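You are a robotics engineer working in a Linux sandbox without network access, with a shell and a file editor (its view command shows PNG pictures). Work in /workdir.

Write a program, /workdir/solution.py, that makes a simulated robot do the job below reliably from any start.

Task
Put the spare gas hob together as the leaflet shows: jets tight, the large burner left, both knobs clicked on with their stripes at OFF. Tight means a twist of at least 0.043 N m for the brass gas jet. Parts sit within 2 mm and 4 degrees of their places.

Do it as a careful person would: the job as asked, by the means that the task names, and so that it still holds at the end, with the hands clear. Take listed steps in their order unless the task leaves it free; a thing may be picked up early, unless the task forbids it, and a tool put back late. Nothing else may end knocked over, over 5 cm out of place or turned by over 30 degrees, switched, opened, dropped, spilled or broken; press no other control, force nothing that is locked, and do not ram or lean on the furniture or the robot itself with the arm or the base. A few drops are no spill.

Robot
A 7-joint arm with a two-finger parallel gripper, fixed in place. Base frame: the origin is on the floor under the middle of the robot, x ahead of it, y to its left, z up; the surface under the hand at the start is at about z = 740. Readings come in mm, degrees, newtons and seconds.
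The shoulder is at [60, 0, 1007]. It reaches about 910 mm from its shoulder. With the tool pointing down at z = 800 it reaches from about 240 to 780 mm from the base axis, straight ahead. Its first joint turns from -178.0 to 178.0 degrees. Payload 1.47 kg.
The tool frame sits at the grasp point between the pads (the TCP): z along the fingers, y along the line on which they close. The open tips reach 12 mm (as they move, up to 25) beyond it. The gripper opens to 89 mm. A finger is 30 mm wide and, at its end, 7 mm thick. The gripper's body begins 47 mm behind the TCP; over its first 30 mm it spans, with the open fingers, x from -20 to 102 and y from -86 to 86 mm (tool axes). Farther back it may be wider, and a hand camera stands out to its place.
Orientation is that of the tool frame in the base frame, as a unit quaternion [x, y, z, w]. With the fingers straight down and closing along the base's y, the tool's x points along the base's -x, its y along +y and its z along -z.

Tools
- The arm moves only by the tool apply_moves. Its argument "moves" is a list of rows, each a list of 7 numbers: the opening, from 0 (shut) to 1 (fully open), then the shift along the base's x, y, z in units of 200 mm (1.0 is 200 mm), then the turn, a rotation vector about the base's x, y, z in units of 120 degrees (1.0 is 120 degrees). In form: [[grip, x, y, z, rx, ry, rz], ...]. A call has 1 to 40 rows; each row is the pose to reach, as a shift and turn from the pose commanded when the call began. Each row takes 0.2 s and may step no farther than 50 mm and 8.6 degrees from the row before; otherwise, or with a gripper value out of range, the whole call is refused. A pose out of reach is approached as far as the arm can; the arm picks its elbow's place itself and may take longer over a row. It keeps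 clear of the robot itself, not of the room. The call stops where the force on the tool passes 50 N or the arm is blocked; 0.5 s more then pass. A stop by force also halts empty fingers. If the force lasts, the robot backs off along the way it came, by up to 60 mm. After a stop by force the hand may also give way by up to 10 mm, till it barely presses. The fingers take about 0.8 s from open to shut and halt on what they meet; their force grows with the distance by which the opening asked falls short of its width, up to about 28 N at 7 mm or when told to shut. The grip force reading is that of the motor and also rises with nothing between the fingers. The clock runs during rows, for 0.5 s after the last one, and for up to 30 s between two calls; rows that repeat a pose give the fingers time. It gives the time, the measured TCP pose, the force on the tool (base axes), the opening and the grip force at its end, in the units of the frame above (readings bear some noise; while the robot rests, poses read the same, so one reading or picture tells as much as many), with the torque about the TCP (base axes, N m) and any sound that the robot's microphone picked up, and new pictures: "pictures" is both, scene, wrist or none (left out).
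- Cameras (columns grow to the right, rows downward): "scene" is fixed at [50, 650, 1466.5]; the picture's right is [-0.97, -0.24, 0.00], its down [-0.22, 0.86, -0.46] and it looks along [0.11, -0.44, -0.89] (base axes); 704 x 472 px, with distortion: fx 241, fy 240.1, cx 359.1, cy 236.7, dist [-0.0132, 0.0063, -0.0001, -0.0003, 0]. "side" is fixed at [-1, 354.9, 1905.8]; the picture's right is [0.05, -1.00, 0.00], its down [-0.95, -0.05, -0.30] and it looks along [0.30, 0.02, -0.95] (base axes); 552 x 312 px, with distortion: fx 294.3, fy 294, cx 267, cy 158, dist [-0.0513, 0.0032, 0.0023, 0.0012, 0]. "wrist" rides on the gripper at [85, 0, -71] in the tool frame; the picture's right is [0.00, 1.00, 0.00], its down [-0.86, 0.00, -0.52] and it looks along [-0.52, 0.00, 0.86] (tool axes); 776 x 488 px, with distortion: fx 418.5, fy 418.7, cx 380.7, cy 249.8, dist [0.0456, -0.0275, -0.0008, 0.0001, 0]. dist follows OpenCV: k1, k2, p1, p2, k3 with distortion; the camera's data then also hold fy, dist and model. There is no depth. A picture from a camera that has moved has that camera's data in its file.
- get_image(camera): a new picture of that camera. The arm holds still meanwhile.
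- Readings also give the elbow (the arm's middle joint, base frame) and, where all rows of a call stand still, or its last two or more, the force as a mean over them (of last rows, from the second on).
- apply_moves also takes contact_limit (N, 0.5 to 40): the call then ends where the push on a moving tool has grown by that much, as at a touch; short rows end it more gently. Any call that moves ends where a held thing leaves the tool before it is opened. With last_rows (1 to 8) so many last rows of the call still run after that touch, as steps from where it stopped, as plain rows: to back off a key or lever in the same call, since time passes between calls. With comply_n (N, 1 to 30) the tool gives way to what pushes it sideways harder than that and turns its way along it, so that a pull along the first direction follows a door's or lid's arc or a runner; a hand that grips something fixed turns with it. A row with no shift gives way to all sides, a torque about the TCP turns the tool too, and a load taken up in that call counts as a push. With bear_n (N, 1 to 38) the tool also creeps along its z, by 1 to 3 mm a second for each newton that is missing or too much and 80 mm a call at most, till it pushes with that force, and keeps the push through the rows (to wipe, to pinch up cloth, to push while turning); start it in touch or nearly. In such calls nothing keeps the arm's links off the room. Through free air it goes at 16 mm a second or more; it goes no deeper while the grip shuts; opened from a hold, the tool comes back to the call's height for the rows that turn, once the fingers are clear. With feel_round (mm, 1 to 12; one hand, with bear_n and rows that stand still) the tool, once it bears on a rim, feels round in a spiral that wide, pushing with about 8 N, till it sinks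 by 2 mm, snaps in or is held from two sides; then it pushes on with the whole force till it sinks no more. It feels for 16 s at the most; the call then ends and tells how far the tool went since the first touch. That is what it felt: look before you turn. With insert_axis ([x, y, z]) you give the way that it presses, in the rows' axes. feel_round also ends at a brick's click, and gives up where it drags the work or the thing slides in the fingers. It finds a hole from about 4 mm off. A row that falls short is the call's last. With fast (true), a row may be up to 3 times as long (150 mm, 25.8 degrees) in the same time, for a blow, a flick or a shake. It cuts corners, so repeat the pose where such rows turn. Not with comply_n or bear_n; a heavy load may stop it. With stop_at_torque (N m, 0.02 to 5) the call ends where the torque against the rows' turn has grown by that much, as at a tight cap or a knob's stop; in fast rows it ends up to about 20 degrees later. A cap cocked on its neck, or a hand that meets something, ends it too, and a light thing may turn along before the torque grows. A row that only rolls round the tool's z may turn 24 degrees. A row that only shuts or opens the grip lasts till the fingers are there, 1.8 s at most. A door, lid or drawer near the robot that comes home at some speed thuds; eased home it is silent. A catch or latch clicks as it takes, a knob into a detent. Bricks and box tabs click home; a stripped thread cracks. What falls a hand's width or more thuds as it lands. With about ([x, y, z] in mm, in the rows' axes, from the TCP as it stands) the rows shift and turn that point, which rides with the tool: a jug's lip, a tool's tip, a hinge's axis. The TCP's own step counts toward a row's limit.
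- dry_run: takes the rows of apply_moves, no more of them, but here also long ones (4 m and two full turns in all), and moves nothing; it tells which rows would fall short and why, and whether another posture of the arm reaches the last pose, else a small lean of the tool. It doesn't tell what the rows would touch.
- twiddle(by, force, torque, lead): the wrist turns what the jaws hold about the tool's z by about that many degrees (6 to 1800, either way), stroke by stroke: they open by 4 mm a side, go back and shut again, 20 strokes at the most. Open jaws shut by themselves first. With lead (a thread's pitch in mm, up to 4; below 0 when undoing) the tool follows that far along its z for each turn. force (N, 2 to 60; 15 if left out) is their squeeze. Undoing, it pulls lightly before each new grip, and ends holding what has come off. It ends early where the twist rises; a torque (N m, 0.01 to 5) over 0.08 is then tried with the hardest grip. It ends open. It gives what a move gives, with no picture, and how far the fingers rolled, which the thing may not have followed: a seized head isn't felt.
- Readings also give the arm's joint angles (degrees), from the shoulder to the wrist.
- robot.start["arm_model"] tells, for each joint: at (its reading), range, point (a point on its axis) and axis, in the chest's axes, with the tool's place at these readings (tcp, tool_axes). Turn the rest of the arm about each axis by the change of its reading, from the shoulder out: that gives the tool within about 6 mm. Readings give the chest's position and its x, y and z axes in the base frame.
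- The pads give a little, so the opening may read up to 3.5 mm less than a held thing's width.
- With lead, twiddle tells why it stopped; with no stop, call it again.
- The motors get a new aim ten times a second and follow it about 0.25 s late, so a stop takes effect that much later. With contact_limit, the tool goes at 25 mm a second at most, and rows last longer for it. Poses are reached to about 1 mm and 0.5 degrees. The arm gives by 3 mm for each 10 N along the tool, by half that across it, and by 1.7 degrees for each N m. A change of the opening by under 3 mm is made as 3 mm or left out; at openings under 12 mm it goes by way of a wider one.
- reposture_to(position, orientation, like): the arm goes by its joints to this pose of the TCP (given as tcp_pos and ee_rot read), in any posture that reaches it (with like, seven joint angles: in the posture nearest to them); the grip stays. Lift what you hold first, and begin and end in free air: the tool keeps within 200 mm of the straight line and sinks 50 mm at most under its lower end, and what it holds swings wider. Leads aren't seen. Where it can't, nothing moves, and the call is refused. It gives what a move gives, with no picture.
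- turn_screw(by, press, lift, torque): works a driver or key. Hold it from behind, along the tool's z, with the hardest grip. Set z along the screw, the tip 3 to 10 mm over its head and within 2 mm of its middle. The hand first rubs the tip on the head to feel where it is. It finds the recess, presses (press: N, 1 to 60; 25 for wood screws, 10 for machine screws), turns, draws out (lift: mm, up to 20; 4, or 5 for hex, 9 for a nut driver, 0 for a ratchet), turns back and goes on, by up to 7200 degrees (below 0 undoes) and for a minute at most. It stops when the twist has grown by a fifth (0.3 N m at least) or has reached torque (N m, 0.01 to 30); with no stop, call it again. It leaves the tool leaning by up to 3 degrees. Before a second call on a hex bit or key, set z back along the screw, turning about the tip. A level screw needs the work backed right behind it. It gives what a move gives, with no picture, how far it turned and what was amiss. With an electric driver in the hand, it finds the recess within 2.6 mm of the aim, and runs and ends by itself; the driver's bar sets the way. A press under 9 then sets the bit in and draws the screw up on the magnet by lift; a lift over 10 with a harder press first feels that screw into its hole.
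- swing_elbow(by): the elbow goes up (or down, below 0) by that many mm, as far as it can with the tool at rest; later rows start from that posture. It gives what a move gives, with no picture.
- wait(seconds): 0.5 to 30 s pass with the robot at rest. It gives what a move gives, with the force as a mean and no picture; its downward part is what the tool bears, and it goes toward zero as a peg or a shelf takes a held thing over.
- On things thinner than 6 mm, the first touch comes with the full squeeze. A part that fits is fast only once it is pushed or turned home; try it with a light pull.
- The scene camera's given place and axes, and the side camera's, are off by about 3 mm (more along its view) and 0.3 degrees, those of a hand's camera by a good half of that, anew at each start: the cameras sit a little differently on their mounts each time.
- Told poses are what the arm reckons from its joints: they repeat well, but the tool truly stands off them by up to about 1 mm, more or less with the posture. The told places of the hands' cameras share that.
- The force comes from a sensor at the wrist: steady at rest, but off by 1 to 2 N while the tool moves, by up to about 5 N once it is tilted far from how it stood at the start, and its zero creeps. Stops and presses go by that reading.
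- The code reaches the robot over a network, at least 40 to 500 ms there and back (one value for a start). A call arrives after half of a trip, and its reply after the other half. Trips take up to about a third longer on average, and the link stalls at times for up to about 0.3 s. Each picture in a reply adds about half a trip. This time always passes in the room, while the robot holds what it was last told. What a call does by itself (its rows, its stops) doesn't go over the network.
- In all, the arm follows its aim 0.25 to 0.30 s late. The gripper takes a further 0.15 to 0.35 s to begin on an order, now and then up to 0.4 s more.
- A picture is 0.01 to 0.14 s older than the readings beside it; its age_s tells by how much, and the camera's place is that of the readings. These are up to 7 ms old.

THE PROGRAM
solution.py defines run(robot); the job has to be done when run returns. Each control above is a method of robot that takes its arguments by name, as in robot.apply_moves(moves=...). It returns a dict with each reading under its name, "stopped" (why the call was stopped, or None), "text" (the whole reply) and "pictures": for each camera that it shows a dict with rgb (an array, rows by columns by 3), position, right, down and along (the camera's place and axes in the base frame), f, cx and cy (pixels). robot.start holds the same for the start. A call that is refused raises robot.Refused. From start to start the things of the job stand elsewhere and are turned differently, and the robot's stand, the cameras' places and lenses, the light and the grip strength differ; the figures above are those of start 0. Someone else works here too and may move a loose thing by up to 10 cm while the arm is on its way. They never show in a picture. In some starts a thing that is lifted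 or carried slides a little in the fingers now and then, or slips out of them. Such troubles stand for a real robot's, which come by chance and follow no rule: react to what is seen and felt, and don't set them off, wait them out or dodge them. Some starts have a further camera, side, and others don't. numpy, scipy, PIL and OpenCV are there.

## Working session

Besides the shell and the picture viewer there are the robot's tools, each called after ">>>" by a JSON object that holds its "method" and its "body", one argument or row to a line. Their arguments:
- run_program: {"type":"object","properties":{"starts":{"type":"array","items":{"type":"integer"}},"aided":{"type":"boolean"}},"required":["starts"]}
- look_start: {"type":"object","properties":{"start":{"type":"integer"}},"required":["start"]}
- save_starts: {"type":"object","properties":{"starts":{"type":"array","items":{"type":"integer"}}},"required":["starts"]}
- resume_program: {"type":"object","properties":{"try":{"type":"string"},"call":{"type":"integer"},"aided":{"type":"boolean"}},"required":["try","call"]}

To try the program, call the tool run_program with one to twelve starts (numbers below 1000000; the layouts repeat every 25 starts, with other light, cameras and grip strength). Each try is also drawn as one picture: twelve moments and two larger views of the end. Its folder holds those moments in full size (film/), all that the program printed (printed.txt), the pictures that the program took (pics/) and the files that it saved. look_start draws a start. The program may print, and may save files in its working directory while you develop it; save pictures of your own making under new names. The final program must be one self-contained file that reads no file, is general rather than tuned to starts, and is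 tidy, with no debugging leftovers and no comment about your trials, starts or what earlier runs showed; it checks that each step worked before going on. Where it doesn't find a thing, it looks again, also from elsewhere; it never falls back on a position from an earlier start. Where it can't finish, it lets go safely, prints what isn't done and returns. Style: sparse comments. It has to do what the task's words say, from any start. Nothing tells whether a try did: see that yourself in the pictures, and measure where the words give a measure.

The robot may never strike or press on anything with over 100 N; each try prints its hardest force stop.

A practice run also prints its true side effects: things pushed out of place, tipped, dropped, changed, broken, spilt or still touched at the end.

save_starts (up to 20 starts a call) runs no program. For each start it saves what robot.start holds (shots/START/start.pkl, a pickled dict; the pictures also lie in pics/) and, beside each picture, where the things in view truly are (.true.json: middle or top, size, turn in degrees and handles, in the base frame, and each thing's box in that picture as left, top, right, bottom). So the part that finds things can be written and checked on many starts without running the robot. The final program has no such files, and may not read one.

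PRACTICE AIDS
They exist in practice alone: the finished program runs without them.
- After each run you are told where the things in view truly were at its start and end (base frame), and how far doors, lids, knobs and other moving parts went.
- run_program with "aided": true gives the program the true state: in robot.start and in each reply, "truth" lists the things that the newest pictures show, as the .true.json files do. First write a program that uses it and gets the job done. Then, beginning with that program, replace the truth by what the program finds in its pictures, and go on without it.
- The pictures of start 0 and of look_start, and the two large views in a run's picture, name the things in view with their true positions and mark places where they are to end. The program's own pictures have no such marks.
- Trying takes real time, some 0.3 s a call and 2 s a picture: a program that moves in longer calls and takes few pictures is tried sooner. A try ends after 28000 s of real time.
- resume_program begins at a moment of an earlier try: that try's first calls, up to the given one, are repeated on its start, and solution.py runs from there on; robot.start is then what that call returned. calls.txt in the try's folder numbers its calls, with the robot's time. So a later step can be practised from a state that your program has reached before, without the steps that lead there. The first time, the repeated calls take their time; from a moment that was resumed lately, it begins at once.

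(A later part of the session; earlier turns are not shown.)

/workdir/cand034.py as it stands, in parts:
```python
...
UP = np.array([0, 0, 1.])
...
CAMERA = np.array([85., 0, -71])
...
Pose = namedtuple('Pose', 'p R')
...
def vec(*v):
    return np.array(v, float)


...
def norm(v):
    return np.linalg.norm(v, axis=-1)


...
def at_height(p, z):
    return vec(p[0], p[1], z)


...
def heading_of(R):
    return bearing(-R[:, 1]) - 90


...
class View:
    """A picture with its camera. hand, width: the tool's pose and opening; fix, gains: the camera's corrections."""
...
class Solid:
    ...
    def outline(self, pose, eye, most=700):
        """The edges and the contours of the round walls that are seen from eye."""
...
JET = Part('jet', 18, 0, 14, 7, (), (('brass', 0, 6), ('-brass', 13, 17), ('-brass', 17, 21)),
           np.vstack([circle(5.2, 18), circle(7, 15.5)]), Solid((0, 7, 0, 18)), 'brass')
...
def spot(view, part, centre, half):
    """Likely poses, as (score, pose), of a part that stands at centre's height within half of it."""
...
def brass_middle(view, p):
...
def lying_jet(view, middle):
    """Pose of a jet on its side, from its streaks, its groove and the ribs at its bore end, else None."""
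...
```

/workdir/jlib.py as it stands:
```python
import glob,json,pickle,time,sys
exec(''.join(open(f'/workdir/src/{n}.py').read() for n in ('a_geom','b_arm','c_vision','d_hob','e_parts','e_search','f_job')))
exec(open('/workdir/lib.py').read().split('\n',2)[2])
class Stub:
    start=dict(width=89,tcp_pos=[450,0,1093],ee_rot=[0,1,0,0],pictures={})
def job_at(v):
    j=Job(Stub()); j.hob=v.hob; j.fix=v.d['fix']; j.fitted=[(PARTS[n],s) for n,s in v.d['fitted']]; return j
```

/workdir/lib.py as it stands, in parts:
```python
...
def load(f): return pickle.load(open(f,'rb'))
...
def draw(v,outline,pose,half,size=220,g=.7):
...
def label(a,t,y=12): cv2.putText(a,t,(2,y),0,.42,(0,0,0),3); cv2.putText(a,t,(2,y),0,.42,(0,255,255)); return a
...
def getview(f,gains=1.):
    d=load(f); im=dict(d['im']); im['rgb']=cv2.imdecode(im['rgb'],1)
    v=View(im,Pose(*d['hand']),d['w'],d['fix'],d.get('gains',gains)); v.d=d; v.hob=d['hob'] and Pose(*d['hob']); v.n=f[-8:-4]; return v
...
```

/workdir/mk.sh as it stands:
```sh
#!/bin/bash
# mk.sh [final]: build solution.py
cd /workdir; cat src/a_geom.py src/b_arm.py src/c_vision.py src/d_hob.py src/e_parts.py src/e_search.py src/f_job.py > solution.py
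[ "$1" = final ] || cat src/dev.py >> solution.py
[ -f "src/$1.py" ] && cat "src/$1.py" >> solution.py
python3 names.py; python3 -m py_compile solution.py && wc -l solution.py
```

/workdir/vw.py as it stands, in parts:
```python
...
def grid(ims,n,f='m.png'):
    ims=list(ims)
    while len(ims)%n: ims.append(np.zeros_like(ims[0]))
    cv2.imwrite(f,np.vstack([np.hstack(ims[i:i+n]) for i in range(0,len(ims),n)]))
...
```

>>> {"method": "run_program", "body": {
  "starts": [1017,2023,3018,4001,5002,6003,7004,8005,9007,10008,11009,12010]
}}

```text
start 1017: the program ran to its end; ended at 852 s after 484 calls; force stops 0; side effects: none; picture: runs/034_start1017/film.png
truly, at the start (base frame, mm): spare gas hob middle [561.0, 11.0, 770.0], turned -91.0 degrees; mixing tube middle [398.0, -107.0, 753.0], turned -16.0 degrees; steel drip ring middle [379.0, -293.0, 747.0], turned -88.0 degrees; large burner crown middle [635.0, -442.0, 749.0], turned 124.0 degrees; large burner cap middle [436.0, -467.0, 748.0], turned -113.0 degrees; iron pan support middle [588.0, -293.0, 768.0], turned -95.0 degrees; mixing tube middle [374.0, 192.0, 753.0], turned -19.0 degrees; steel drip ring middle [444.0, 336.0, 747.0], turned -33.0 degrees; small burner crown middle [498.0, 471.0, 749.0], turned 35.0 degrees; small burner cap middle [382.0, 512.0, 748.0], turned -76.0 degrees; iron pan support middle [641.0, 320.0, 768.0], turned -4.0 degrees; brass gas jet middle [309.0, 26.0, 747.0], turned -161.0 degrees; black gas knob middle [394.0, -164.0, 753.0], turned -95.0 degrees; brass gas jet middle [356.0, -44.0, 747.0], turned 49.0 degrees; black gas knob middle [395.0, 107.0, 753.0], turned 88.0 degrees
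truly, at the end (base frame, mm): spare gas hob middle [561.0, 11.0, 770.0], turned -91.0 degrees; mixing tube middle [591.0, -67.0, 803.0], turned 9.0 degrees; steel drip ring middle [592.0, -66.0, 797.0], turned -51.0 degrees; large burner crown middle [593.0, 110.0, 817.0], turned 173.0 degrees; large burner cap middle [593.0, 110.0, 828.0], turned -50.0 degrees; iron pan support middle [591.0, -67.0, 818.0], turned -91.0 degrees; mixing tube middle [592.0, 110.0, 803.0], turned -36.0 degrees; steel drip ring middle [591.0, 109.0, 797.0], turned -60.0 degrees; small burner crown middle [590.0, -66.0, 817.0], turned -20.0 degrees; small burner cap middle [590.0, -66.0, 828.0], turned -141.0 degrees; iron pan support middle [592.0, 110.0, 818.0], turned -1.0 degrees; black gas knob middle [473.0, -65.0, 805.0], turned -91.0 degrees; black gas knob middle [474.0, 111.0, 805.0], turned -91.0 degrees; gas hob leaflet middle [841.0, -86.0, 873.0], turned -85.0 degrees

start 2023: the program ran to its end; ended at 1003 s after 506 calls; force stops 0; side effects: none; picture: runs/034_start2023/film.png
truly, at the start (base frame, mm): spare gas hob middle [522.0, -20.0, 770.0], turned -89.0 degrees; mixing tube middle [356.0, 0.0, 753.0], turned 101.0 degrees; steel drip ring middle [353.0, -348.0, 747.0], turned -81.0 degrees; large burner crown middle [515.0, -524.0, 749.0], turned -46.0 degrees; large burner cap middle [350.0, -564.0, 748.0], turned 48.0 degrees; iron pan support middle [586.0, -379.0, 768.0], turned -5.0 degrees; mixing tube middle [381.0, 376.0, 753.0], turned 58.0 degrees; steel drip ring middle [324.0, 244.0, 747.0], turned -92.0 degrees; small burner crown middle [351.0, 477.0, 749.0], turned 171.0 degrees; small burner cap middle [558.0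, 444.0, 748.0], turned -42.0 degrees; iron pan support middle [519.0, 278.0, 768.0], turned -89.0 degrees; brass gas jet middle [353.0, -89.0, 747.0], turned 137.0 degrees; black gas knob middle [325.0, -176.0, 753.0], turned 150.0 degrees; brass gas jet middle [299.0, -25.0, 747.0], turned -36.0 degrees; black gas knob middle [328.0, 105.0, 753.0], turned 121.0 degrees
truly, at the end (base frame, mm): spare gas hob middle [522.0, -20.0, 770.0], turned -89.0 degrees; mixing tube middle [553.0, -96.0, 803.0], turned 88.0 degrees; steel drip ring middle [553.0, -97.0, 797.0], turned -43.0 degrees; large burner crown middle [550.0, 80.0, 817.0], turned 12.0 degrees; large burner cap middle [550.0, 80.0, 828.0], turned 106.0 degrees; iron pan support middle [553.0, -97.0, 818.0], turned 1.0 degrees; mixing tube middle [550.0, 79.0, 803.0], turned 18.0 degrees; steel drip ring middle [551.0, 80.0, 797.0], turned -126.0 degrees; small burner crown middle [553.0, -96.0, 817.0], turned 101.0 degrees; small burner cap middle [554.0, -96.0, 828.0], turned -95.0 degrees; iron pan support middle [549.0, 80.0, 818.0], turned -89.0 degrees; black gas knob middle [435.0, -99.0, 805.0], turned -89.0 degrees; black gas knob middle [432.0, 77.0, 805.0], turned -89.0 degrees; gas hob leaflet middle [798.0, -29.0, 873.0], turned -91.0 degrees

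start 3018: the program ran to its end; ended at 1007 s after 525 calls; force stops 0; side effects: none; picture: runs/034_start3018/film.png
truly, at the start (base frame, mm): spare gas hob middle [543.0, 109.0, 770.0], turned -90.0 degrees; mixing tube middle [390.0, -132.0, 753.0], turned 7.0 degrees; steel drip ring middle [495.0, -233.0, 747.0], turned -85.0 degrees; large burner crown middle [530.0, -382.0, 749.0], turned -153.0 degrees; large burner cap middle [337.0, -303.0, 748.0], turned -66.0 degrees; iron pan support middle [675.0, -279.0, 768.0], turned 77.0 degrees; mixing tube middle [366.0, 287.0, 753.0], turned 170.0 degrees; steel drip ring middle [391.0, 416.0, 747.0], turned -117.0 degrees; small burner crown middle [361.0, 631.0, 749.0], turned -7.0 degrees; small burner cap middle [520.0, 572.0, 748.0], turned -4.0 degrees; iron pan support middle [597.0, 429.0, 768.0], turned -11.0 degrees; brass gas jet middle [383.0, 17.0, 747.0], turned -125.0 degrees; black gas knob middle [355.0, 69.0, 753.0], turned 164.0 degrees; brass gas jet middle [307.0, 91.0, 747.0], turned -124.0 degrees; black gas knob middle [340.0, 218.0, 753.0], turned 128.0 degrees; gas hob leaflet middle [836.0, 174.0, 873.0], turned -88.0 degrees
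truly, at the end (base frame, mm): spare gas hob middle [543.0, 109.0, 770.0], turned -90.0 degrees; mixing tube middle [573.0, 32.0, 803.0], turned 35.0 degrees; steel drip ring middle [574.0, 31.0, 797.0], turned -54.0 degrees; large burner crown middle [573.0, 208.0, 817.0], turned -92.0 degrees; large burner cap middle [573.0, 208.0, 828.0], turned -42.0 degrees; iron pan support middle [573.0, 32.0, 818.0], turned 90.0 degrees; mixing tube middle [573.0, 208.0, 803.0], turned 149.0 degrees; steel drip ring middle [573.0, 208.0, 797.0], turned -147.0 degrees; small burner crown middle [572.0, 32.0, 817.0], turned -68.0 degrees; small burner cap middle [573.0, 32.0, 828.0], turned -53.0 degrees; iron pan support middle [573.0, 208.0, 818.0], turned -90.0 degrees; black gas knob middle [455.0, 32.0, 805.0], turned -90.0 degrees; black gas knob middle [455.0, 208.0, 805.0], turned -90.0 degrees; gas hob leaflet middle [836.0, 174.0, 873.0], turned -88.0 degrees
the jet is no longer where it was; trying again

start 4001: the program ran to its end; ended at 883 s after 482 calls; force stops 0; side effects: none; picture: runs/034_start4001/film.png
truly, at the start (base frame, mm): spare gas hob middle [424.0, 423.0, 770.0], turned -45.0 degrees; mixing tube middle [257.0, 330.0, 753.0], turned -179.0 degrees; steel drip ring middle [566.0, 147.0, 747.0], turned -39.0 degrees; large burner crown middle [670.0, -53.0, 749.0], turned -146.0 degrees; large burner cap middle [589.0, -1.0, 748.0], turned -32.0 degrees; iron pan support middle [752.0, 221.0, 768.0], turned -32.0 degrees; mixing tube middle [13.0, 651.0, 753.0], turned -105.0 degrees; steel drip ring middle [95.0, 584.0, 747.0], turned -45.0 degrees; small burner crown middle [-58.0, 665.0, 749.0], turned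 -144.0 degrees; small burner cap middle [25.0, 486.0, 748.0], turned -44.0 degrees; iron pan support middle [207.0, 728.0, 768.0], turned 13.0 degrees; brass gas jet middle [308.0, 304.0, 747.0], turned 24.0 degrees; black gas knob middle [370.0, 196.0, 753.0], turned 120.0 degrees; brass gas jet middle [432.0, 195.0, 747.0], turned -134.0 degrees; black gas knob middle [139.0, 406.0, 753.0], turned 143.0 degrees; gas hob leaflet middle [644.0, 639.0, 873.0], turned -47.0 degrees
truly, at the end (base frame, mm): spare gas hob middle [424.0, 423.0, 770.0], turned -45.0 degrees; mixing tube middle [500.0, 390.0, 803.0], turned 164.0 degrees; steel drip ring middle [501.0, 389.0, 797.0], turned -13.0 degrees; large burner crown middle [375.0, 513.0, 817.0], turned -82.0 degrees; large burner cap middle [376.0, 513.0, 828.0], turned 27.0 degrees; iron pan support middle [500.0, 389.0, 818.0], turned -45.0 degrees; mixing tube middle [375.0, 514.0, 803.0], turned -140.0 degrees; steel drip ring middle [376.0, 514.0, 797.0], turned -74.0 degrees; small burner crown middle [501.0, 390.0, 817.0], turned 158.0 degrees; small burner cap middle [500.0, 390.0, 828.0], turned -51.0 degrees; iron pan support middle [375.0, 514.0, 818.0], turned -45.0 degrees; black gas knob middle [417.0, 306.0, 805.0], turned -46.0 degrees; black gas knob middle [292.0, 430.0, 805.0], turned -45.0 degrees; gas hob leaflet middle [644.0, 639.0, 873.0], turned -47.0 degrees
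the jet is no longer where it was; trying again

start 5002: the program ran to its end; ended at 939 s after 480 calls; force stops 0; side effects: none; picture: runs/034_start5002/film.png
truly, at the start (base frame, mm): spare gas hob middle [526.0, 422.0, 770.0], turned -45.0 degrees; mixing tube middle [317.0, 298.0, 753.0], turned 3.0 degrees; steel drip ring middle [622.0, 79.0, 747.0], turned 6.0 degrees; large burner crown middle [746.0, -1.0, 749.0], turned 103.0 degrees; large burner cap middle [674.0, -62.0, 748.0], turned -133.0 degrees; iron pan support middle [834.0, 186.0, 768.0], turned -80.0 degrees; mixing tube middle [367.0, 352.0, 753.0], turned 38.0 degrees; steel drip ring middle [188.0, 488.0, 747.0], turned 50.0 degrees; small burner crown middle [153.0, 602.0, 749.0], turned -82.0 degrees; small burner cap middle [152.0, 795.0, 748.0], turned -29.0 degrees; iron pan support middle [321.0, 630.0, 768.0], turned -39.0 degrees; brass gas jet middle [417.0, 248.0, 747.0], turned -10.0 degrees; black gas knob middle [453.0, 197.0, 753.0], turned 117.0 degrees; brass gas jet middle [397.0, 323.0, 747.0], turned 11.0 degrees; black gas knob middle [291.0, 419.0, 753.0], turned -25.0 degrees
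truly, at the end (base frame, mm): spare gas hob middle [526.0, 422.0, 770.0], turned -45.0 degrees; mixing tube middle [601.0, 389.0, 803.0], turned -10.0 degrees; steel drip ring middle [601.0, 389.0, 797.0], turned 34.0 degrees; large burner crown middle [476.0, 514.0, 817.0], turned 154.0 degrees; large burner cap middle [477.0, 514.0, 828.0], turned -122.0 degrees; iron pan support middle [602.0, 390.0, 818.0], turned -45.0 degrees; mixing tube middle [477.0, 513.0, 803.0], turned 40.0 degrees; steel drip ring middle [476.0, 512.0, 797.0], turned 26.0 degrees; small burner crown middle [602.0, 389.0, 817.0], turned -127.0 degrees; small burner cap middle [602.0, 389.0, 828.0], turned -76.0 degrees; iron pan support middle [477.0, 513.0, 818.0], turned -45.0 degrees; black gas knob middle [519.0, 305.0, 805.0], turned -45.0 degrees; black gas knob middle [394.0, 429.0, 805.0], turned -45.0 degrees; gas hob leaflet middle [680.0, 662.0, 873.0], turned -48.0 degrees

start 6003: the program ran to its end; ended at 955 s after 525 calls; force stops 0; side effects: none; picture: runs/034_start6003/film.png
truly, at the start (base frame, mm): spare gas hob middle [723.0, 85.0, 770.0], turned -86.0 degrees; mixing tube middle [443.0, -69.0, 753.0], turned -12.0 degrees; steel drip ring middle [491.0, -257.0, 747.0], turned 131.0 degrees; large burner crown middle [781.0, -407.0, 749.0], turned -142.0 degrees; large burner cap middle [560.0, -485.0, 748.0], turned -79.0 degrees; iron pan support middle [685.0, -225.0, 768.0], turned -98.0 degrees; mixing tube middle [552.0, 120.0, 753.0], turned 37.0 degrees; steel drip ring middle [552.0, 391.0, 747.0], turned -80.0 degrees; small burner crown middle [591.0, 525.0, 749.0], turned 53.0 degrees; small burner cap middle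 [502.0, 548.0, 748.0], turned 23.0 degrees; iron pan support middle [736.0, 446.0, 768.0], turned 80.0 degrees; brass gas jet middle [501.0, -41.0, 747.0], turned 94.0 degrees; black gas knob middle [538.0, -95.0, 753.0], turned -77.0 degrees; brass gas jet middle [508.0, 49.0, 747.0], turned -141.0 degrees; black gas knob middle [503.0, 228.0, 753.0], turned -4.0 degrees
truly, at the end (base frame, mm): spare gas hob middle [723.0, 85.0, 770.0], turned -86.0 degrees; mixing tube middle [759.0, 10.0, 803.0], turned -9.0 degrees; steel drip ring middle [758.0, 9.0, 797.0], turned 161.0 degrees; large burner crown middle [746.0, 186.0, 817.0], turned -83.0 degrees; large burner cap middle [745.0, 186.0, 828.0], turned -21.0 degrees; iron pan support middle [759.0, 9.0, 818.0], turned -86.0 degrees; mixing tube middle [745.0, 186.0, 803.0], turned 38.0 degrees; steel drip ring middle [746.0, 186.0, 797.0], turned -132.0 degrees; small burner crown middle [759.0, 10.0, 817.0], turned 9.0 degrees; small burner cap middle [759.0, 9.0, 828.0], turned -12.0 degrees; iron pan support middle [746.0, 185.0, 818.0], turned 4.0 degrees; black gas knob middle [641.0, 2.0, 805.0], turned -86.0 degrees; black gas knob middle [628.0, 177.0, 805.0], turned -86.0 degrees; gas hob leaflet middle [1010.0, 54.0, 873.0], turned -92.0 degrees
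stopped in row 4: the held thing left the tool; the commanded pose is now the measured one; trying again
stopped in row 1: the held thing left the tool; the commanded pose is now the measured one; trying again

start 7004: the program ran to its end; ended at 913 s after 471 calls; force stops 0; side effects: none; picture: runs/034_start7004/film.png
truly, at the start (base frame, mm): spare gas hob middle [449.0, 476.0, 770.0], turned -45.0 degrees; mixing tube middle [439.0, 242.0, 753.0], turned -6.0 degrees; steel drip ring middle [555.0, 162.0, 747.0], turned -40.0 degrees; large burner crown middle [723.0, 45.0, 749.0], turned -127.0 degrees; large burner cap middle [612.0, 56.0, 748.0], turned -39.0 degrees; iron pan support middle [693.0, 269.0, 768.0], turned 117.0 degrees; mixing tube middle [256.0, 447.0, 753.0], turned 45.0 degrees; steel drip ring middle [177.0, 655.0, 747.0], turned -31.0 degrees; small burner crown middle [-56.0, 711.0, 749.0], turned -87.0 degrees; small burner cap middle [91.0, 774.0, 748.0], turned -173.0 degrees; iron pan support middle [260.0, 820.0, 768.0], turned -39.0 degrees; brass gas jet middle [308.0, 335.0, 747.0], turned -144.0 degrees; black gas knob middle [402.0, 197.0, 753.0], turned 137.0 degrees; brass gas jet middle [316.0, 392.0, 747.0], turned -161.0 degrees; black gas knob middle [197.0, 469.0, 753.0], turned 95.0 degrees
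truly, at the end (base frame, mm): spare gas hob middle [449.0, 476.0, 770.0], turned -45.0 degrees; mixing tube middle [525.0, 443.0, 803.0], turned 7.0 degrees; steel drip ring middle [526.0, 443.0, 797.0], turned -14.0 degrees; large burner crown middle [400.0, 568.0, 817.0], turned -72.0 degrees; large burner cap middle [401.0, 568.0, 828.0], turned 13.0 degrees; iron pan support middle [525.0, 444.0, 818.0], turned 135.0 degrees; mixing tube middle [400.0, 568.0, 803.0], turned 40.0 degrees; steel drip ring middle [400.0, 568.0, 797.0], turned -52.0 degrees; small burner crown middle [524.0, 444.0, 817.0], turned -143.0 degrees; small burner cap middle [525.0, 443.0, 828.0], turned 143.0 degrees; iron pan support middle [400.0, 568.0, 818.0], turned -45.0 degrees; brass gas jet middle [525.0, 443.0, 799.0], turned 122.0 degrees; black gas knob middle [442.0, 359.0, 805.0], turned -45.0 degrees; brass gas jet middle [400.0, 567.0, 799.0], turned 141.0 degrees; black gas knob middle [317.0, 483.0, 805.0], turned -45.0 degrees; gas hob leaflet middle [657.0, 662.0, 873.0], turned -47.0 degrees

start 8005: the program ran to its end; ended at 1025 s after 523 calls; force stops 0; side effects: none; picture: runs/034_start8005/film.png
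truly, at the start (base frame, mm): spare gas hob middle [536.0, 422.0, 770.0], turned -43.0 degrees; mixing tube middle [423.0, 285.0, 753.0], turned -63.0 degrees; steel drip ring middle [591.0, 72.0, 747.0], turned 124.0 degrees; large burner crown middle [707.0, -45.0, 749.0], turned 173.0 degrees; large burner cap middle [722.0, 152.0, 748.0], turned 124.0 degrees; iron pan support middle [816.0, 266.0, 768.0], turned -51.0 degrees; mixing tube middle [467.0, 123.0, 753.0], turned 74.0 degrees; steel drip ring middle [169.0, 502.0, 747.0], turned 129.0 degrees; small burner crown middle [217.0, 748.0, 749.0], turned -169.0 degrees; small burner cap middle [177.0, 678.0, 748.0], turned 45.0 degrees; iron pan support middle [324.0, 642.0, 768.0], turned -45.0 degrees; brass gas jet middle [355.0, 258.0, 747.0], turned -143.0 degrees; black gas knob middle [530.0, 168.0, 753.0], turned 104.0 degrees; brass gas jet middle [415.0, 160.0, 747.0], turned -156.0 degrees; black gas knob middle [272.0, 403.0, 753.0], turned -144.0 degrees
truly, at the end (base frame, mm): spare gas hob middle [536.0, 422.0, 770.0], turned -43.0 degrees; mixing tube middle [484.0, 513.0, 803.0], turned -48.0 degrees; steel drip ring middle [612.0, 392.0, 797.0], turned 154.0 degrees; large burner crown middle [484.0, 513.0, 817.0], turned -132.0 degrees; large burner cap middle [485.0, 513.0, 828.0], turned 162.0 degrees; iron pan support middle [612.0, 391.0, 818.0], turned -43.0 degrees; mixing tube middle [612.0, 392.0, 803.0], turned 59.0 degrees; steel drip ring middle [483.0, 514.0, 797.0], turned 101.0 degrees; small burner crown middle [612.0, 392.0, 817.0], turned 89.0 degrees; small burner cap middle [612.0, 391.0, 828.0], turned -1.0 degrees; iron pan support middle [483.0, 512.0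, 818.0], turned -43.0 degrees; black gas knob middle [532.0, 306.0, 805.0], turned -43.0 degrees; black gas knob middle [403.0, 426.0, 805.0], turned -43.0 degrees; gas hob leaflet middle [668.0, 678.0, 873.0], turned -48.0 degrees
stopped in row 2: the held thing left the tool; the commanded pose is now the measured one; trying again

start 9007: the program ran to its end; ended at 889 s after 455 calls; force stops 0; side effects: none; picture: runs/034_start9007/film.png
truly, at the start (base frame, mm): spare gas hob middle [665.0, -50.0, 770.0], turned -92.0 degrees; mixing tube middle [441.0, -138.0, 753.0], turned 46.0 degrees; steel drip ring middle [450.0, -341.0, 747.0], turned 91.0 degrees; large burner crown middle [429.0, -537.0, 749.0], turned 88.0 degrees; large burner cap middle [659.0, -510.0, 748.0], turned -54.0 degrees; iron pan support middle [636.0, -345.0, 768.0], turned -97.0 degrees; mixing tube middle [430.0, -254.0, 753.0], turned 2.0 degrees; steel drip ring middle [482.0, 267.0, 747.0], turned -92.0 degrees; small burner crown middle [531.0, 468.0, 749.0], turned -64.0 degrees; small burner cap middle [453.0, 513.0, 748.0], turned 125.0 degrees; iron pan support middle [694.0, 274.0, 768.0], turned 2.0 degrees; brass gas jet middle [496.0, -137.0, 747.0], turned -27.0 degrees; black gas knob middle [492.0, -241.0, 753.0], turned 112.0 degrees; brass gas jet middle [493.0, 7.0, 747.0], turned -78.0 degrees; black gas knob middle [486.0, 88.0, 753.0], turned -134.0 degrees
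truly, at the end (base frame, mm): spare gas hob middle [665.0, -50.0, 770.0], turned -92.0 degrees; mixing tube middle [697.0, 48.0, 803.0], turned 71.0 degrees; steel drip ring middle [693.0, -127.0, 797.0], turned 121.0 degrees; large burner crown middle [697.0, 47.0, 817.0], turned 83.0 degrees; large burner cap middle [697.0, 47.0, 828.0], turned -9.0 degrees; iron pan support middle [692.0, -128.0, 818.0], turned -91.0 degrees; mixing tube middle [693.0, -127.0, 803.0], turned 1.0 degrees; steel drip ring middle [697.0, 48.0, 797.0], turned -118.0 degrees; small burner crown middle [693.0, -128.0, 817.0], turned -120.0 degrees; small burner cap middle [692.0, -128.0, 828.0], turned 73.0 degrees; iron pan support middle [697.0, 48.0, 818.0], turned -2.0 degrees; brass gas jet middle [693.0, -128.0, 799.0], turned 95.0 degrees; black gas knob middle [575.0, -125.0, 805.0], turned -91.0 degrees; black gas knob middle [579.0, 51.0, 805.0], turned -92.0 degrees; gas hob leaflet middle [946.0, -49.0, 873.0], turned -94.0 degrees
the drip ring has slid in the fingers; trying again

start 10008: the program ran to its end; ended at 825 s after 463 calls; force stops 0; side effects: none; picture: runs/034_start10008/film.png
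truly, at the start (base frame, mm): spare gas hob middle [449.0, 419.0, 770.0], turned -47.0 degrees; mixing tube middle [361.0, 255.0, 753.0], turned 17.0 degrees; steel drip ring middle [584.0, 139.0, 747.0], turned -60.0 degrees; large burner crown middle [731.0, 65.0, 749.0], turned 53.0 degrees; large burner cap middle [611.0, -35.0, 748.0], turned 117.0 degrees; iron pan support middle [799.0, 280.0, 768.0], turned -178.0 degrees; mixing tube middle [262.0, 273.0, 753.0], turned 167.0 degrees; steel drip ring middle [136.0, 507.0, 747.0], turned -40.0 degrees; small burner crown middle [47.0, 619.0, 749.0], turned 95.0 degrees; small burner cap middle [94.0, 782.0, 748.0], turned 17.0 degrees; iron pan support middle [247.0, 699.0, 768.0], turned 180.0 degrees; brass gas jet middle [374.0, 195.0, 747.0], turned 94.0 degrees; black gas knob middle [414.0, 163.0, 753.0], turned -73.0 degrees; brass gas jet middle [407.0, 230.0, 747.0], turned -35.0 degrees; black gas knob middle [191.0, 423.0, 753.0], turned -140.0 degrees; gas hob leaflet middle [640.0, 610.0, 873.0], turned -49.0 degrees
truly, at the end (base frame, mm): spare gas hob middle [449.0, 419.0, 770.0], turned -47.0 degrees; mixing tube middle [523.0, 382.0, 803.0], turned 25.0 degrees; steel drip ring middle [523.0, 381.0, 797.0], turned -35.0 degrees; large burner crown middle [404.0, 511.0, 817.0], turned 102.0 degrees; large burner cap middle [404.0, 512.0, 828.0], turned 162.0 degrees; iron pan support middle [524.0, 383.0, 818.0], turned -137.0 degrees; mixing tube middle [404.0, 511.0, 803.0], turned -176.0 degrees; steel drip ring middle [404.0, 512.0, 797.0], turned -66.0 degrees; small burner crown middle [523.0, 383.0, 817.0], turned 44.0 degrees; small burner cap middle [524.0, 383.0, 828.0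], turned -31.0 degrees; iron pan support middle [403.0, 512.0, 818.0], turned 133.0 degrees; brass gas jet middle [523.0, 383.0, 799.0], turned 139.0 degrees; black gas knob middle [437.0, 302.0, 805.0], turned -47.0 degrees; brass gas jet middle [403.0, 512.0, 799.0], turned 155.0 degrees; black gas knob middle [317.0, 431.0, 805.0], turned -47.0 degrees; gas hob leaflet middle [640.0, 610.0, 873.0], turned -49.0 degrees

start 11009: the program ran to its end; ended at 1321 s after 620 calls; force stops 0; side effects: none; picture: runs/034_start11009/film.png
truly, at the start (base frame, mm): spare gas hob middle [649.0, 87.0, 770.0], turned -95.0 degrees; mixing tube middle [413.0, -43.0, 753.0], turned -109.0 degrees; steel drip ring middle [473.0, -236.0, 747.0], turned -88.0 degrees; large burner crown middle [589.0, -294.0, 749.0], turned -23.0 degrees; large burner cap middle [471.0, -365.0, 748.0], turned 27.0 degrees; iron pan support middle [738.0, -309.0, 768.0], turned 98.0 degrees; mixing tube middle [438.0, 74.0, 753.0], turned 118.0 degrees; steel drip ring middle [514.0, 401.0, 747.0], turned -15.0 degrees; small burner crown middle [525.0, 587.0, 749.0], turned 151.0 degrees; small burner cap middle [438.0, 564.0, 748.0], turned 85.0 degrees; iron pan support middle [710.0, 428.0, 768.0], turned -65.0 degrees; brass gas jet middle [419.0, 13.0, 747.0], turned -37.0 degrees; black gas knob middle [443.0, -129.0, 753.0], turned -100.0 degrees; brass gas jet middle [487.0, 141.0, 747.0], turned 159.0 degrees; black gas knob middle [455.0, 198.0, 753.0], turned 174.0 degrees
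truly, at the end (base frame, mm): spare gas hob middle [649.0, 87.0, 770.0], turned -95.0 degrees; mixing tube middle [673.0, 8.0, 803.0], turned -104.0 degrees; steel drip ring middle [674.0, 8.0, 797.0], turned -56.0 degrees; large burner crown middle [687.0, 183.0, 817.0], turned 2.0 degrees; large burner cap middle [687.0, 183.0, 828.0], turned 91.0 degrees; iron pan support middle [674.0, 8.0, 818.0], turned 85.0 degrees; mixing tube middle [687.0, 184.0, 803.0], turned 109.0 degrees; steel drip ring middle [689.0, 184.0, 797.0], turned -41.0 degrees; small burner crown middle [673.0, 8.0, 817.0], turned 101.0 degrees; small burner cap middle [673.0, 7.0, 828.0], turned 74.0 degrees; iron pan support middle [686.0, 183.0, 818.0], turned -95.0 degrees; brass gas jet middle [673.0, 8.0, 799.0], turned 66.0 degrees; black gas knob middle [555.0, 17.0, 805.0], turned -94.0 degrees; brass gas jet middle [687.0, 183.0, 799.0], turned 85.0 degrees; black gas knob middle [569.0, 193.0, 805.0], turned -94.0 degrees; gas hob leaflet middle [937.0, 136.0, 873.0], turned -93.0 degrees
stopped in row 2: the held thing left the tool; the commanded pose is now the measured one; trying again
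stopped in row 1: the held thing left the tool; the commanded pose is now the measured one; trying again
stopped in row 7: the held thing left the tool; the commanded pose is now the measured one; trying again

start 12010: the program ran to its end; ended at 393 s after 226 calls; force stops 0; side effects: none; picture: runs/034_start12010/film.png
truly, at the start (base frame, mm): spare gas hob middle [479.0, -387.0, 770.0], turned -135.0 degrees; mixing tube middle [258.0, -543.0, 753.0], turned -123.0 degrees; steel drip ring middle [143.0, -453.0, 747.0], turned 111.0 degrees; large burner crown middle [179.0, -781.0, 749.0], turned 135.0 degrees; large burner cap middle [15.0, -619.0, 748.0], turned 61.0 degrees; iron pan support middle [312.0, -696.0, 768.0], turned -32.0 degrees; mixing tube middle [705.0, -254.0, 753.0], turned -5.0 degrees; steel drip ring middle [552.0, -58.0, 747.0], turned -135.0 degrees; small burner crown middle [637.0, 13.0, 749.0], turned -168.0 degrees; small burner cap middle [696.0, 125.0, 748.0], turned 150.0 degrees; iron pan support middle [792.0, -118.0, 768.0], turned -17.0 degrees; brass gas jet middle [225.0, -279.0, 747.0], turned 1.0 degrees; black gas knob middle [266.0, -359.0, 753.0], turned -158.0 degrees; brass gas jet middle [315.0, -295.0, 747.0], turned -63.0 degrees; black gas knob middle [343.0, -230.0, 753.0], turned 41.0 degrees
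truly, at the end (base frame, mm): spare gas hob middle [479.0, -387.0, 770.0], turned -135.0 degrees; mixing tube middle [258.0, -543.0, 753.0], turned -123.0 degrees; steel drip ring middle [143.0, -453.0, 747.0], turned 111.0 degrees; large burner crown middle [179.0, -781.0, 749.0], turned 135.0 degrees; large burner cap middle [15.0, -619.0, 748.0], turned 61.0 degrees; iron pan support middle [253.0, -658.0, 768.0], turned -32.0 degrees; mixing tube middle [705.0, -254.0, 753.0], turned -5.0 degrees; steel drip ring middle [552.0, -58.0, 747.0], turned -135.0 degrees; small burner crown middle [637.0, 13.0, 749.0], turned -168.0 degrees; small burner cap middle [696.0, 125.0, 748.0], turned 150.0 degrees; iron pan support middle [792.0, -118.0, 768.0], turned -17.0 degrees; brass gas jet middle [570.0, -339.0, 799.0], turned 46.0 degrees; black gas knob middle [266.0, -359.0, 753.0], turned -158.0 degrees; brass gas jet middle [315.0, -295.0, 747.0], turned -63.0 degrees; black gas knob middle [343.0, -230.0, 753.0], turned 41.0 degrees
the jet is not to be found
Not done: the right jet
Not done: the left mixing tube
Not done: the right mixing tube
Not done: the left drip ring
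Not done: the right drip ring
Not done: the left large crown
Not done: the right small crown
Not done: the left large cap
Not done: the right small cap
Not done: the left pan support
Not done: the right pan support
Not done: the left knob
Not done: the right knob
```

```bash
cd /workdir; ./mk.sh; ls runs/034_start12010/pics | wc -l
```

```text
1731 solution.py
134
```

>>> {"method": "run_program", "body": {
  "starts": [12010],
  "aided": true
}}

```text
start 12010: the program ran to its end; ended at 861 s after 471 calls; force stops 0; side effects: none; picture: runs/035_start12010/film.png
truly, at the start (base frame, mm): spare gas hob middle [479.0, -387.0, 770.0], turned -135.0 degrees; mixing tube middle [258.0, -543.0, 753.0], turned -123.0 degrees; steel drip ring middle [143.0, -453.0, 747.0], turned 111.0 degrees; large burner crown middle [179.0, -781.0, 749.0], turned 135.0 degrees; large burner cap middle [15.0, -619.0, 748.0], turned 61.0 degrees; iron pan support middle [312.0, -696.0, 768.0], turned -32.0 degrees; mixing tube middle [705.0, -254.0, 753.0], turned -5.0 degrees; steel drip ring middle [552.0, -58.0, 747.0], turned -135.0 degrees; small burner crown middle [637.0, 13.0, 749.0], turned -168.0 degrees; small burner cap middle [696.0, 125.0, 748.0], turned 150.0 degrees; iron pan support middle [792.0, -118.0, 768.0], turned -17.0 degrees; brass gas jet middle [225.0, -279.0, 747.0], turned 1.0 degrees; black gas knob middle [266.0, -359.0, 753.0], turned -158.0 degrees; brass gas jet middle [315.0, -295.0, 747.0], turned -63.0 degrees; black gas knob middle [343.0, -230.0, 753.0], turned 41.0 degrees
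truly, at the end (base frame, mm): spare gas hob middle [479.0, -387.0, 770.0], turned -135.0 degrees; mixing tube middle [571.0, -339.0, 803.0], turned -79.0 degrees; steel drip ring middle [446.0, -461.0, 797.0], turned 140.0 degrees; large burner crown middle [571.0, -339.0, 817.0], turned -177.0 degrees; large burner cap middle [572.0, -340.0, 828.0], turned 122.0 degrees; iron pan support middle [444.0, -463.0, 818.0], turned -45.0 degrees; mixing tube middle [445.0, -462.0, 803.0], turned -34.0 degrees; steel drip ring middle [572.0, -339.0, 797.0], turned -163.0 degrees; small burner crown middle [445.0, -462.0, 817.0], turned 141.0 degrees; small burner cap middle [445.0, -462.0, 828.0], turned 104.0 degrees; iron pan support middle [570.0, -338.0, 818.0], turned -45.0 degrees; brass gas jet middle [570.0, -339.0, 799.0], turned 69.0 degrees; black gas knob middle [362.0, -379.0, 805.0], turned -136.0 degrees; brass gas jet middle [445.0, -463.0, 799.0], turned 33.0 degrees; black gas knob middle [487.0, -255.0, 805.0], turned -136.0 degrees; gas hob leaflet middle [696.0, -581.0, 873.0], turned -139.0 degrees
calls 471 pictures 111 time 860.3
```

```bash
cd /workdir && ls runs/034_start12010/pics | head -80 | tr '\n' ' '; echo; head -c 900 runs/034_start12010/calls.txt; echo; f=$(ls runs/034_start12010/pics/*.json | sed -n 20p); cat $f | head -c 900; echo; cat lib.py; grep -E "^## (calibrate|examine jet)" runs/035_start12010/log.txt | cut -c1-170
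```

```text
000_scene.json 000_scene.png 000_side.json 000_side.png 000_wrist.json 000_wrist.png 004_wrist.json 004_wrist.png 006_wrist.json 006_wrist.png 008_wrist.json 008_wrist.png 011_wrist.json 011_wrist.png 013_wrist.json 013_wrist.png 017_wrist.json 017_wrist.png 020_wrist.json 020_wrist.png 023_wrist.json 023_wrist.png 025_wrist.json 025_wrist.png 027_wrist.json 027_wrist.png 030_wrist.json 030_wrist.png 033_wrist.json 033_wrist.png 037_wrist.json 037_wrist.png 041_wrist.json 041_wrist.png 045_wrist.json 045_wrist.png 050_wrist.json 050_wrist.png 054_wrist.json 054_wrist.png 060_wrist.json 060_wrist.png 066_wrist.json 066_wrist.png 074_wrist.json 074_wrist.png 077_wrist.json 077_wrist.png 080_wrist.json 080_wrist.png 089_wrist.json 089_wrist.png 093_wrist.json 093_wrist.png 106_wrist.json 106_wrist.png 109_wrist.json 109_wrist.png 112_wrist.json 112_wrist.png 116_wrist.json 116_wrist.png 136_wrist.json 136_wrist.png 139_wrist.json 139_wrist.png 141_wrist.json 141_wrist.png 143_wrist.json 143_wrist.png 145_wrist.json 145_wrist.png 148_wrist.json 148_wrist.png 152_wrist.json 152_wrist.png 154_wrist.json 154_wrist.png 159_wrist.json 159_wrist.png 
1 3.7 s reposture_to
2 5.2 s apply_moves
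3 5.3 s get_image
4 6.7 s apply_moves
5 6.8 s get_image
6 9.8 s apply_moves
7 9.9 s get_image
8 11.6 s apply_moves
9 11.8 s get_image
10 14.8 s apply_moves
11 15.0 s get_image
12 17.8 s apply_moves
13 18.8 s swing_elbow
14 18.9 s get_image
15 20.5 s apply_moves
16 21.4 s swing_elbow
17 21.6 s get_image
18 25.3 s apply_moves
19 25.4 s get_image
20 28.0 s apply_moves
21 28.1 s get_image
22 30.1 s apply_moves
23 30.2 s get_image
24 32.4 s apply_moves
25 32.5 s get_image
26 34.4 s apply_moves
27 35.4 s swing_elbow
28 35.7 s get_image
29 37.4 s apply_moves
30 38.4 s swing_elbow
31 38.5 s get_image
32 46.8 s apply_moves
33 47.6 s apply_moves
34 47.8 s get_image
35 49.1 s apply_moves
36 49.9 s apply_moves
37 51.0 s apply_moves
38 51.1 s get_image
39 52.4 s apply_moves
40 53.2 s apply_moves
41 54.1 s apply_moves
42 54.2 s get_image
43 55.5 s apply_moves
4
{"position": [334.3, -296.8, 924.9], "right": [-0.2452, -0.9695, 0.0019], "down": [-0.964, 0.2441, 0.1062], "along": [-0.1035, 0.0242, -0.9944], "f": 418.5, "cx": 380.7, "cy": 249.8, "fy": 418.7, "dist": [0.0456, -0.0275, -0.0008, 0.0001, 0], "model": "radial", "age_s": 0.037}
import glob,json,pickle,time,sys
exec(''.join(open(f'/workdir/src/{n}.py').read() for n in ('a_geom','c_vision','d_hob','e_parts','e_search')))
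from vw import grid
def load(f): return pickle.load(open(f,'rb'))
KINDS={'brass gas jet':JET,'mixing tube':TUBE,'steel drip ring':RING,'large burner crown':LARGE_CROWN,'small burner crown':SMALL_CROWN,'large burner cap':LARGE_CAP,'small burner cap':SMALL_CAP,'iron pan support':SUPPORT,'black gas knob':KNOB}
def draw(v,outline,pose,half,size=220,g=.7):
    c=pose.p+pose.R@outline[:,:3].mean(0); u=v.project(c); s=size/(2*half*v.data['f']/((c-v.eye)@v.axes[2]))
    M=np.array([[s,0,size/2-s*u[0]],[0,s,size/2-s*u[1]]])
    a=(255*(cv2.warpAffine(v.data['rgb'][...,::-1],M,(size,size),flags=cv2.INTER_CUBIC)/255.)**g).astype(np.uint8)
    N=np.cross(outline[:,3:6],UP)@pose.R.T; f=((v.eye-pose.p-outline[:,:3]@pose.R.T)*N).sum(1)>0
    for q in v.project(pose.p+(outline[:,:3]-np.outer(outline[:,6]*f,UP))@pose.R.T):
        x,y=(M@[*q,1]).round().astype(int)
        if 0<=x<size and 0<=y<size: a[y:y+2,x:x+2]=(0,255,0)
    return a
def label(a,t,y=12): cv2.putText(a,t,(2,y),0,.42,(0,0,0),3); cv2.putText(a,t,(2,y),0,.42,(0,255,255)); return a
PARTS={p.name:p for p in KINDS.values()}
def getview(f,gains=1.):
    d=load(f); im=dict(d['im']); im['rgb']=cv2.imdecode(im['rgb'],1)
    v=View(im,Pose(*d['hand']),d['w'],d['fix'],d.get('gains',gains)); v.d=d; v.hob=d['hob'] and Pose(*d['hob']); v.n=f[-8:-4]; return v
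def pics(run,key=''):
    out=[]
    for l in open(f'/workdir/runs/{run}/log.txt'):
        if ' PIC ' in l and key in l: out.append(f'/workdir/runs/{run}/v{int(l.split()[0]):04d}.pkl')
    return out
def small(v,k=.6,g=.8): return label(cv2.resize((255*(v.data['rgb'][...,::-1]/255.)**g).astype(np.uint8),None,fx=k,fy=k,interpolation=cv2.INTER_AREA),v.n+' '+v.d['where'])
## calibrate [2.08, -0.31, -0.18, -0.17, 0.07, -0.01] [507.9, -400.6, 790.0] -135.51 err [-0.9, 0.3] -0.51
## examine jet at [119.0, -285.0, -50.0] -> [116.7, -283.4, -43.0] tilt 90 err [1.0, -1.2, 0.0] true tilt 90 yaw 1.0 mine -180.0
## examine jet at [0.0, -112.0, 0.0] -> [-0.5, -112.8, 7.0] tilt 90 err [0.2, 0.2, -0.0] true tilt 90 yaw 134.0 mine 48.0
## examine jet at [-0.0, -112.0, 0.0] -> [-0.4, -111.6, 9.0] tilt 0 err [0.0, 0.3, 0.0] true tilt 0 yaw 62.0 mine 0.0
## examine jet at [65.0, -207.0, -50.0] -> [63.2, -209.9, -43.0] tilt 90 err [0.7, -0.1, -0.0] true tilt 90 yaw -63.0 mine 120.0
## examine jet at [0.0, -112.0, 0.0] -> [-0.2, -111.0, 7.0] tilt 90 err [0.3, -0.3, -0.0] true tilt 90 yaw -45.0 mine 46.0
## examine jet at [0.0, -112.0, 0.0] -> [-0.3, -111.6, 9.0] tilt 0 err [-0.1, 0.2, 0.0] true tilt 0 yaw 37.0 mine 0.0
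```

```bash
cd /workdir && cat > u1.py <<'P'
exec(open('jlib.py').read())
d='runs/034_start12010/pics/'
v0=getview(sorted(glob.glob('runs/035_start12010/v*.pkl'))[25]); fix,gains,hob=v0.d['fix'],v0.d['gains'],v0.hob
def raw(f,w=89):
    c=json.load(open(f)); c['rgb']=cv2.imread(f[:-4]+'png')[...,::-1]
    ax=np.array([c[k] for k in('right','down','along')]); T=np.array([[0,1,0],[-.8555,0,-.518],[-.518,0,.8555]])
    R=Rotation.from_matrix(ax.T@T).as_matrix(); v=View(c,Pose(np.array(c['position'])-R@CAMERA,R),w,fix,gains); v.n=f[-14:-11]; return v
if __name__=='__main__':
  J=vec(315,-295,747); crops=[]
  for f in sorted(glob.glob(d+'*wrist.json')):
    v=raw(f); c=v.eye+v.axes[2]*(740-v.eye[2])/v.axes[2][2]
    if int(v.n)<130: continue
    s=''
    if norm((c-J)[:2])<40:
        sp=[(round(float(s),2),p.p.round().tolist()) for s,p in spot(v,JET,at_height(J,740),60)][:1]
        m=brass_middle(v,J); r=m is not None and lying_jet(v,m)
        s=f'{sp} mid {None if m is None else m.round(1)} lying {bool(r)} head {heading_of(v.hand.R):.0f}'
        crops.append(label(draw(v,JET.outline[:1],Pose(J-UP*18,np.eye(3)),16,260),v.n))
    print(v.n,c.round()[:2],round(v.eye[2]),s)
  cv2.imwrite('m.png',grid(crops,4))
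P
python3 u1.py
```

```text
136 [ 456. -369.] 1064 
139 [811. -92.] 1089 
141 [642.  37.] 1090 
143 [ 449. -139.] 1089 
145 [ 249. -336.] 1089 
148 [  69. -525.] 1090 
152 [ 195. -698.] 1089 
154 [ 485. -378.] 1090 
159 [ 319. -299.] 925 [(0.91, [314.0, -292.0, 740.0])] mid [ 315.5 -295.   747. ] lying False head -19
164 [ 316. -293.] 924 [(0.92, [314.0, -292.0, 740.0])] mid [ 315.3 -294.5  747. ] lying False head -19
168 [ 315. -292.] 925 [(0.91, [314.0, -293.0, 740.0])] mid [ 315.7 -295.   747. ] lying False head -14
173 [ 316. -293.] 926 [(0.91, [314.0, -293.0, 740.0])] mid [ 315.5 -295.2  747. ] lying False head -14
178 [ 103. -914.] 935 
182 [879. -92.] 1091 
184 [712.  38.] 1089 
186 [ 520. -139.] 1089 
189 [ 247. -407.] 1089 
192 [  69. -596.] 1090 
194 [ 194. -769.] 1091 
197 [ 485. -379.] 1090 
200 [ 320. -300.] 925 [(0.87, [317.0, -297.0, 740.0])] mid [ 315.6 -294.8  747. ] lying False head -19
204 [ 317. -294.] 925 [(0.9, [314.0, -293.0, 740.0])] mid [ 315.5 -295.1  747. ] lying False head -19
210 [ 317. -293.] 925 [(0.92, [314.0, -292.0, 740.0])] mid [ 315.5 -294.8  747. ] lying False head -14
215 [ 316. -292.] 926 [(0.91, [314.0, -293.0, 740.0])] mid [ 315.5 -295.1  747. ] lying False head -14
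221 [ 103. -917.] 935 
224 [754. -92.] 1089 
226 [586.  39.] 1089 
228 [ 393. -139.] 1089 
231 [ 249. -280.] 1089 
235 [  69. -470.] 1089 
237 [ 196. -640.] 1089 
240 [ 485. -376.] 1089 
243 [ 317. -296.] 925 [(0.92, [314.0, -292.0, 740.0])] mid [ 315.3 -294.7  747. ] lying False head -19
248 [ 316. -293.] 925 [(0.91, [314.0, -292.0, 740.0])] mid [ 315.2 -294.6  747. ] lying False head -19
252 [ 316. -293.] 925 [(0.93, [314.0, -292.0, 740.0])] mid [ 315.4 -294.8  747. ] lying False head -14
256 [ 317. -292.] 925 [(0.89, [314.0, -293.0, 740.0])] mid [ 315.7 -295.3  747. ] lying False head -14Traceback (most recent call last):
  File "/workdir/u1.py", line 20, in <module>
    cv2.imwrite('m.png',grid(crops,4))
    ~~~~~~~~~~~^^^^^^^^^^^^^^^^^^^^^^^
cv2.error: OpenCV(4.12.0) /io/opencv/modules/imgcodecs/src/loadsave.cpp:1146: error: (-215:Assertion failed) !_img.empty() in function 'imwrite'
```

```bash
cd /workdir && cat vw.py | head -20; sed -i "s/cv2.imwrite('m.png',grid(crops,4))/cv2.imwrite('m.png',np.vstack([np.hstack(crops[i:i+4]) for i in (0,4)]))/" u1.py; python3 u1.py >/dev/null; grep -l "lying_jet" t*.py
```

```text
import pickle,cv2,numpy as np,json
def load(f): return pickle.load(open(f,'rb'))
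def proj(im,P):
    P=np.atleast_2d(P)-im['position']; x=P@im['right']/(P@im['along']); y=P@im['down']/(P@im['along'])
    k1,k2,p1,p2,k3=im.get('dist',[0]*5); r=x*x+y*y; g=1+k1*r+k2*r*r+k3*r**3
    return np.c_[im['cx']+im['f']*(x*g+2*p1*x*y+p2*(r+2*x*x)),im['cy']+im.get('fy',im['f'])*(y*g+p1*(r+2*y*y)+2*p2*x*y)]
def crop(im,P,mm,out=400,gamma=1):
    u=proj(im,P)[0]; d=(np.array(P)-im['position'])@im['along']; s=out/(mm*im['f']/d)
    M=np.array([[s,0,out/2-s*u[0]],[0,s,out/2-s*u[1]]])
    o=cv2.warpAffine(im['rgb'][...,::-1],M,(out,out),flags=cv2.INTER_CUBIC)
    return (255*(o/255.)**gamma).astype(np.uint8)
def grid(ims,n,f='m.png'):
    ims=list(ims)
    while len(ims)%n: ims.append(np.zeros_like(ims[0]))
    cv2.imwrite(f,np.vstack([np.hstack(ims[i:i+n]) for i in range(0,len(ims),n)]))
def ortho(im,c,yaw,z,sx,sy,res):
    from base import Rz
    xs=np.arange(-sx/2,sx/2+1e-6,res); ys=np.arange(sy/2,-sy/2-1e-6,-res)
    X,Y=np.meshgrid(xs,ys); P=np.c_[X.ravel(),Y.ravel(),0*X.ravel()]@Rz(yaw).T+[c[0],c[1],z]
    u=proj(im,P).astype(np.float32).reshape(*X.shape,2)
```

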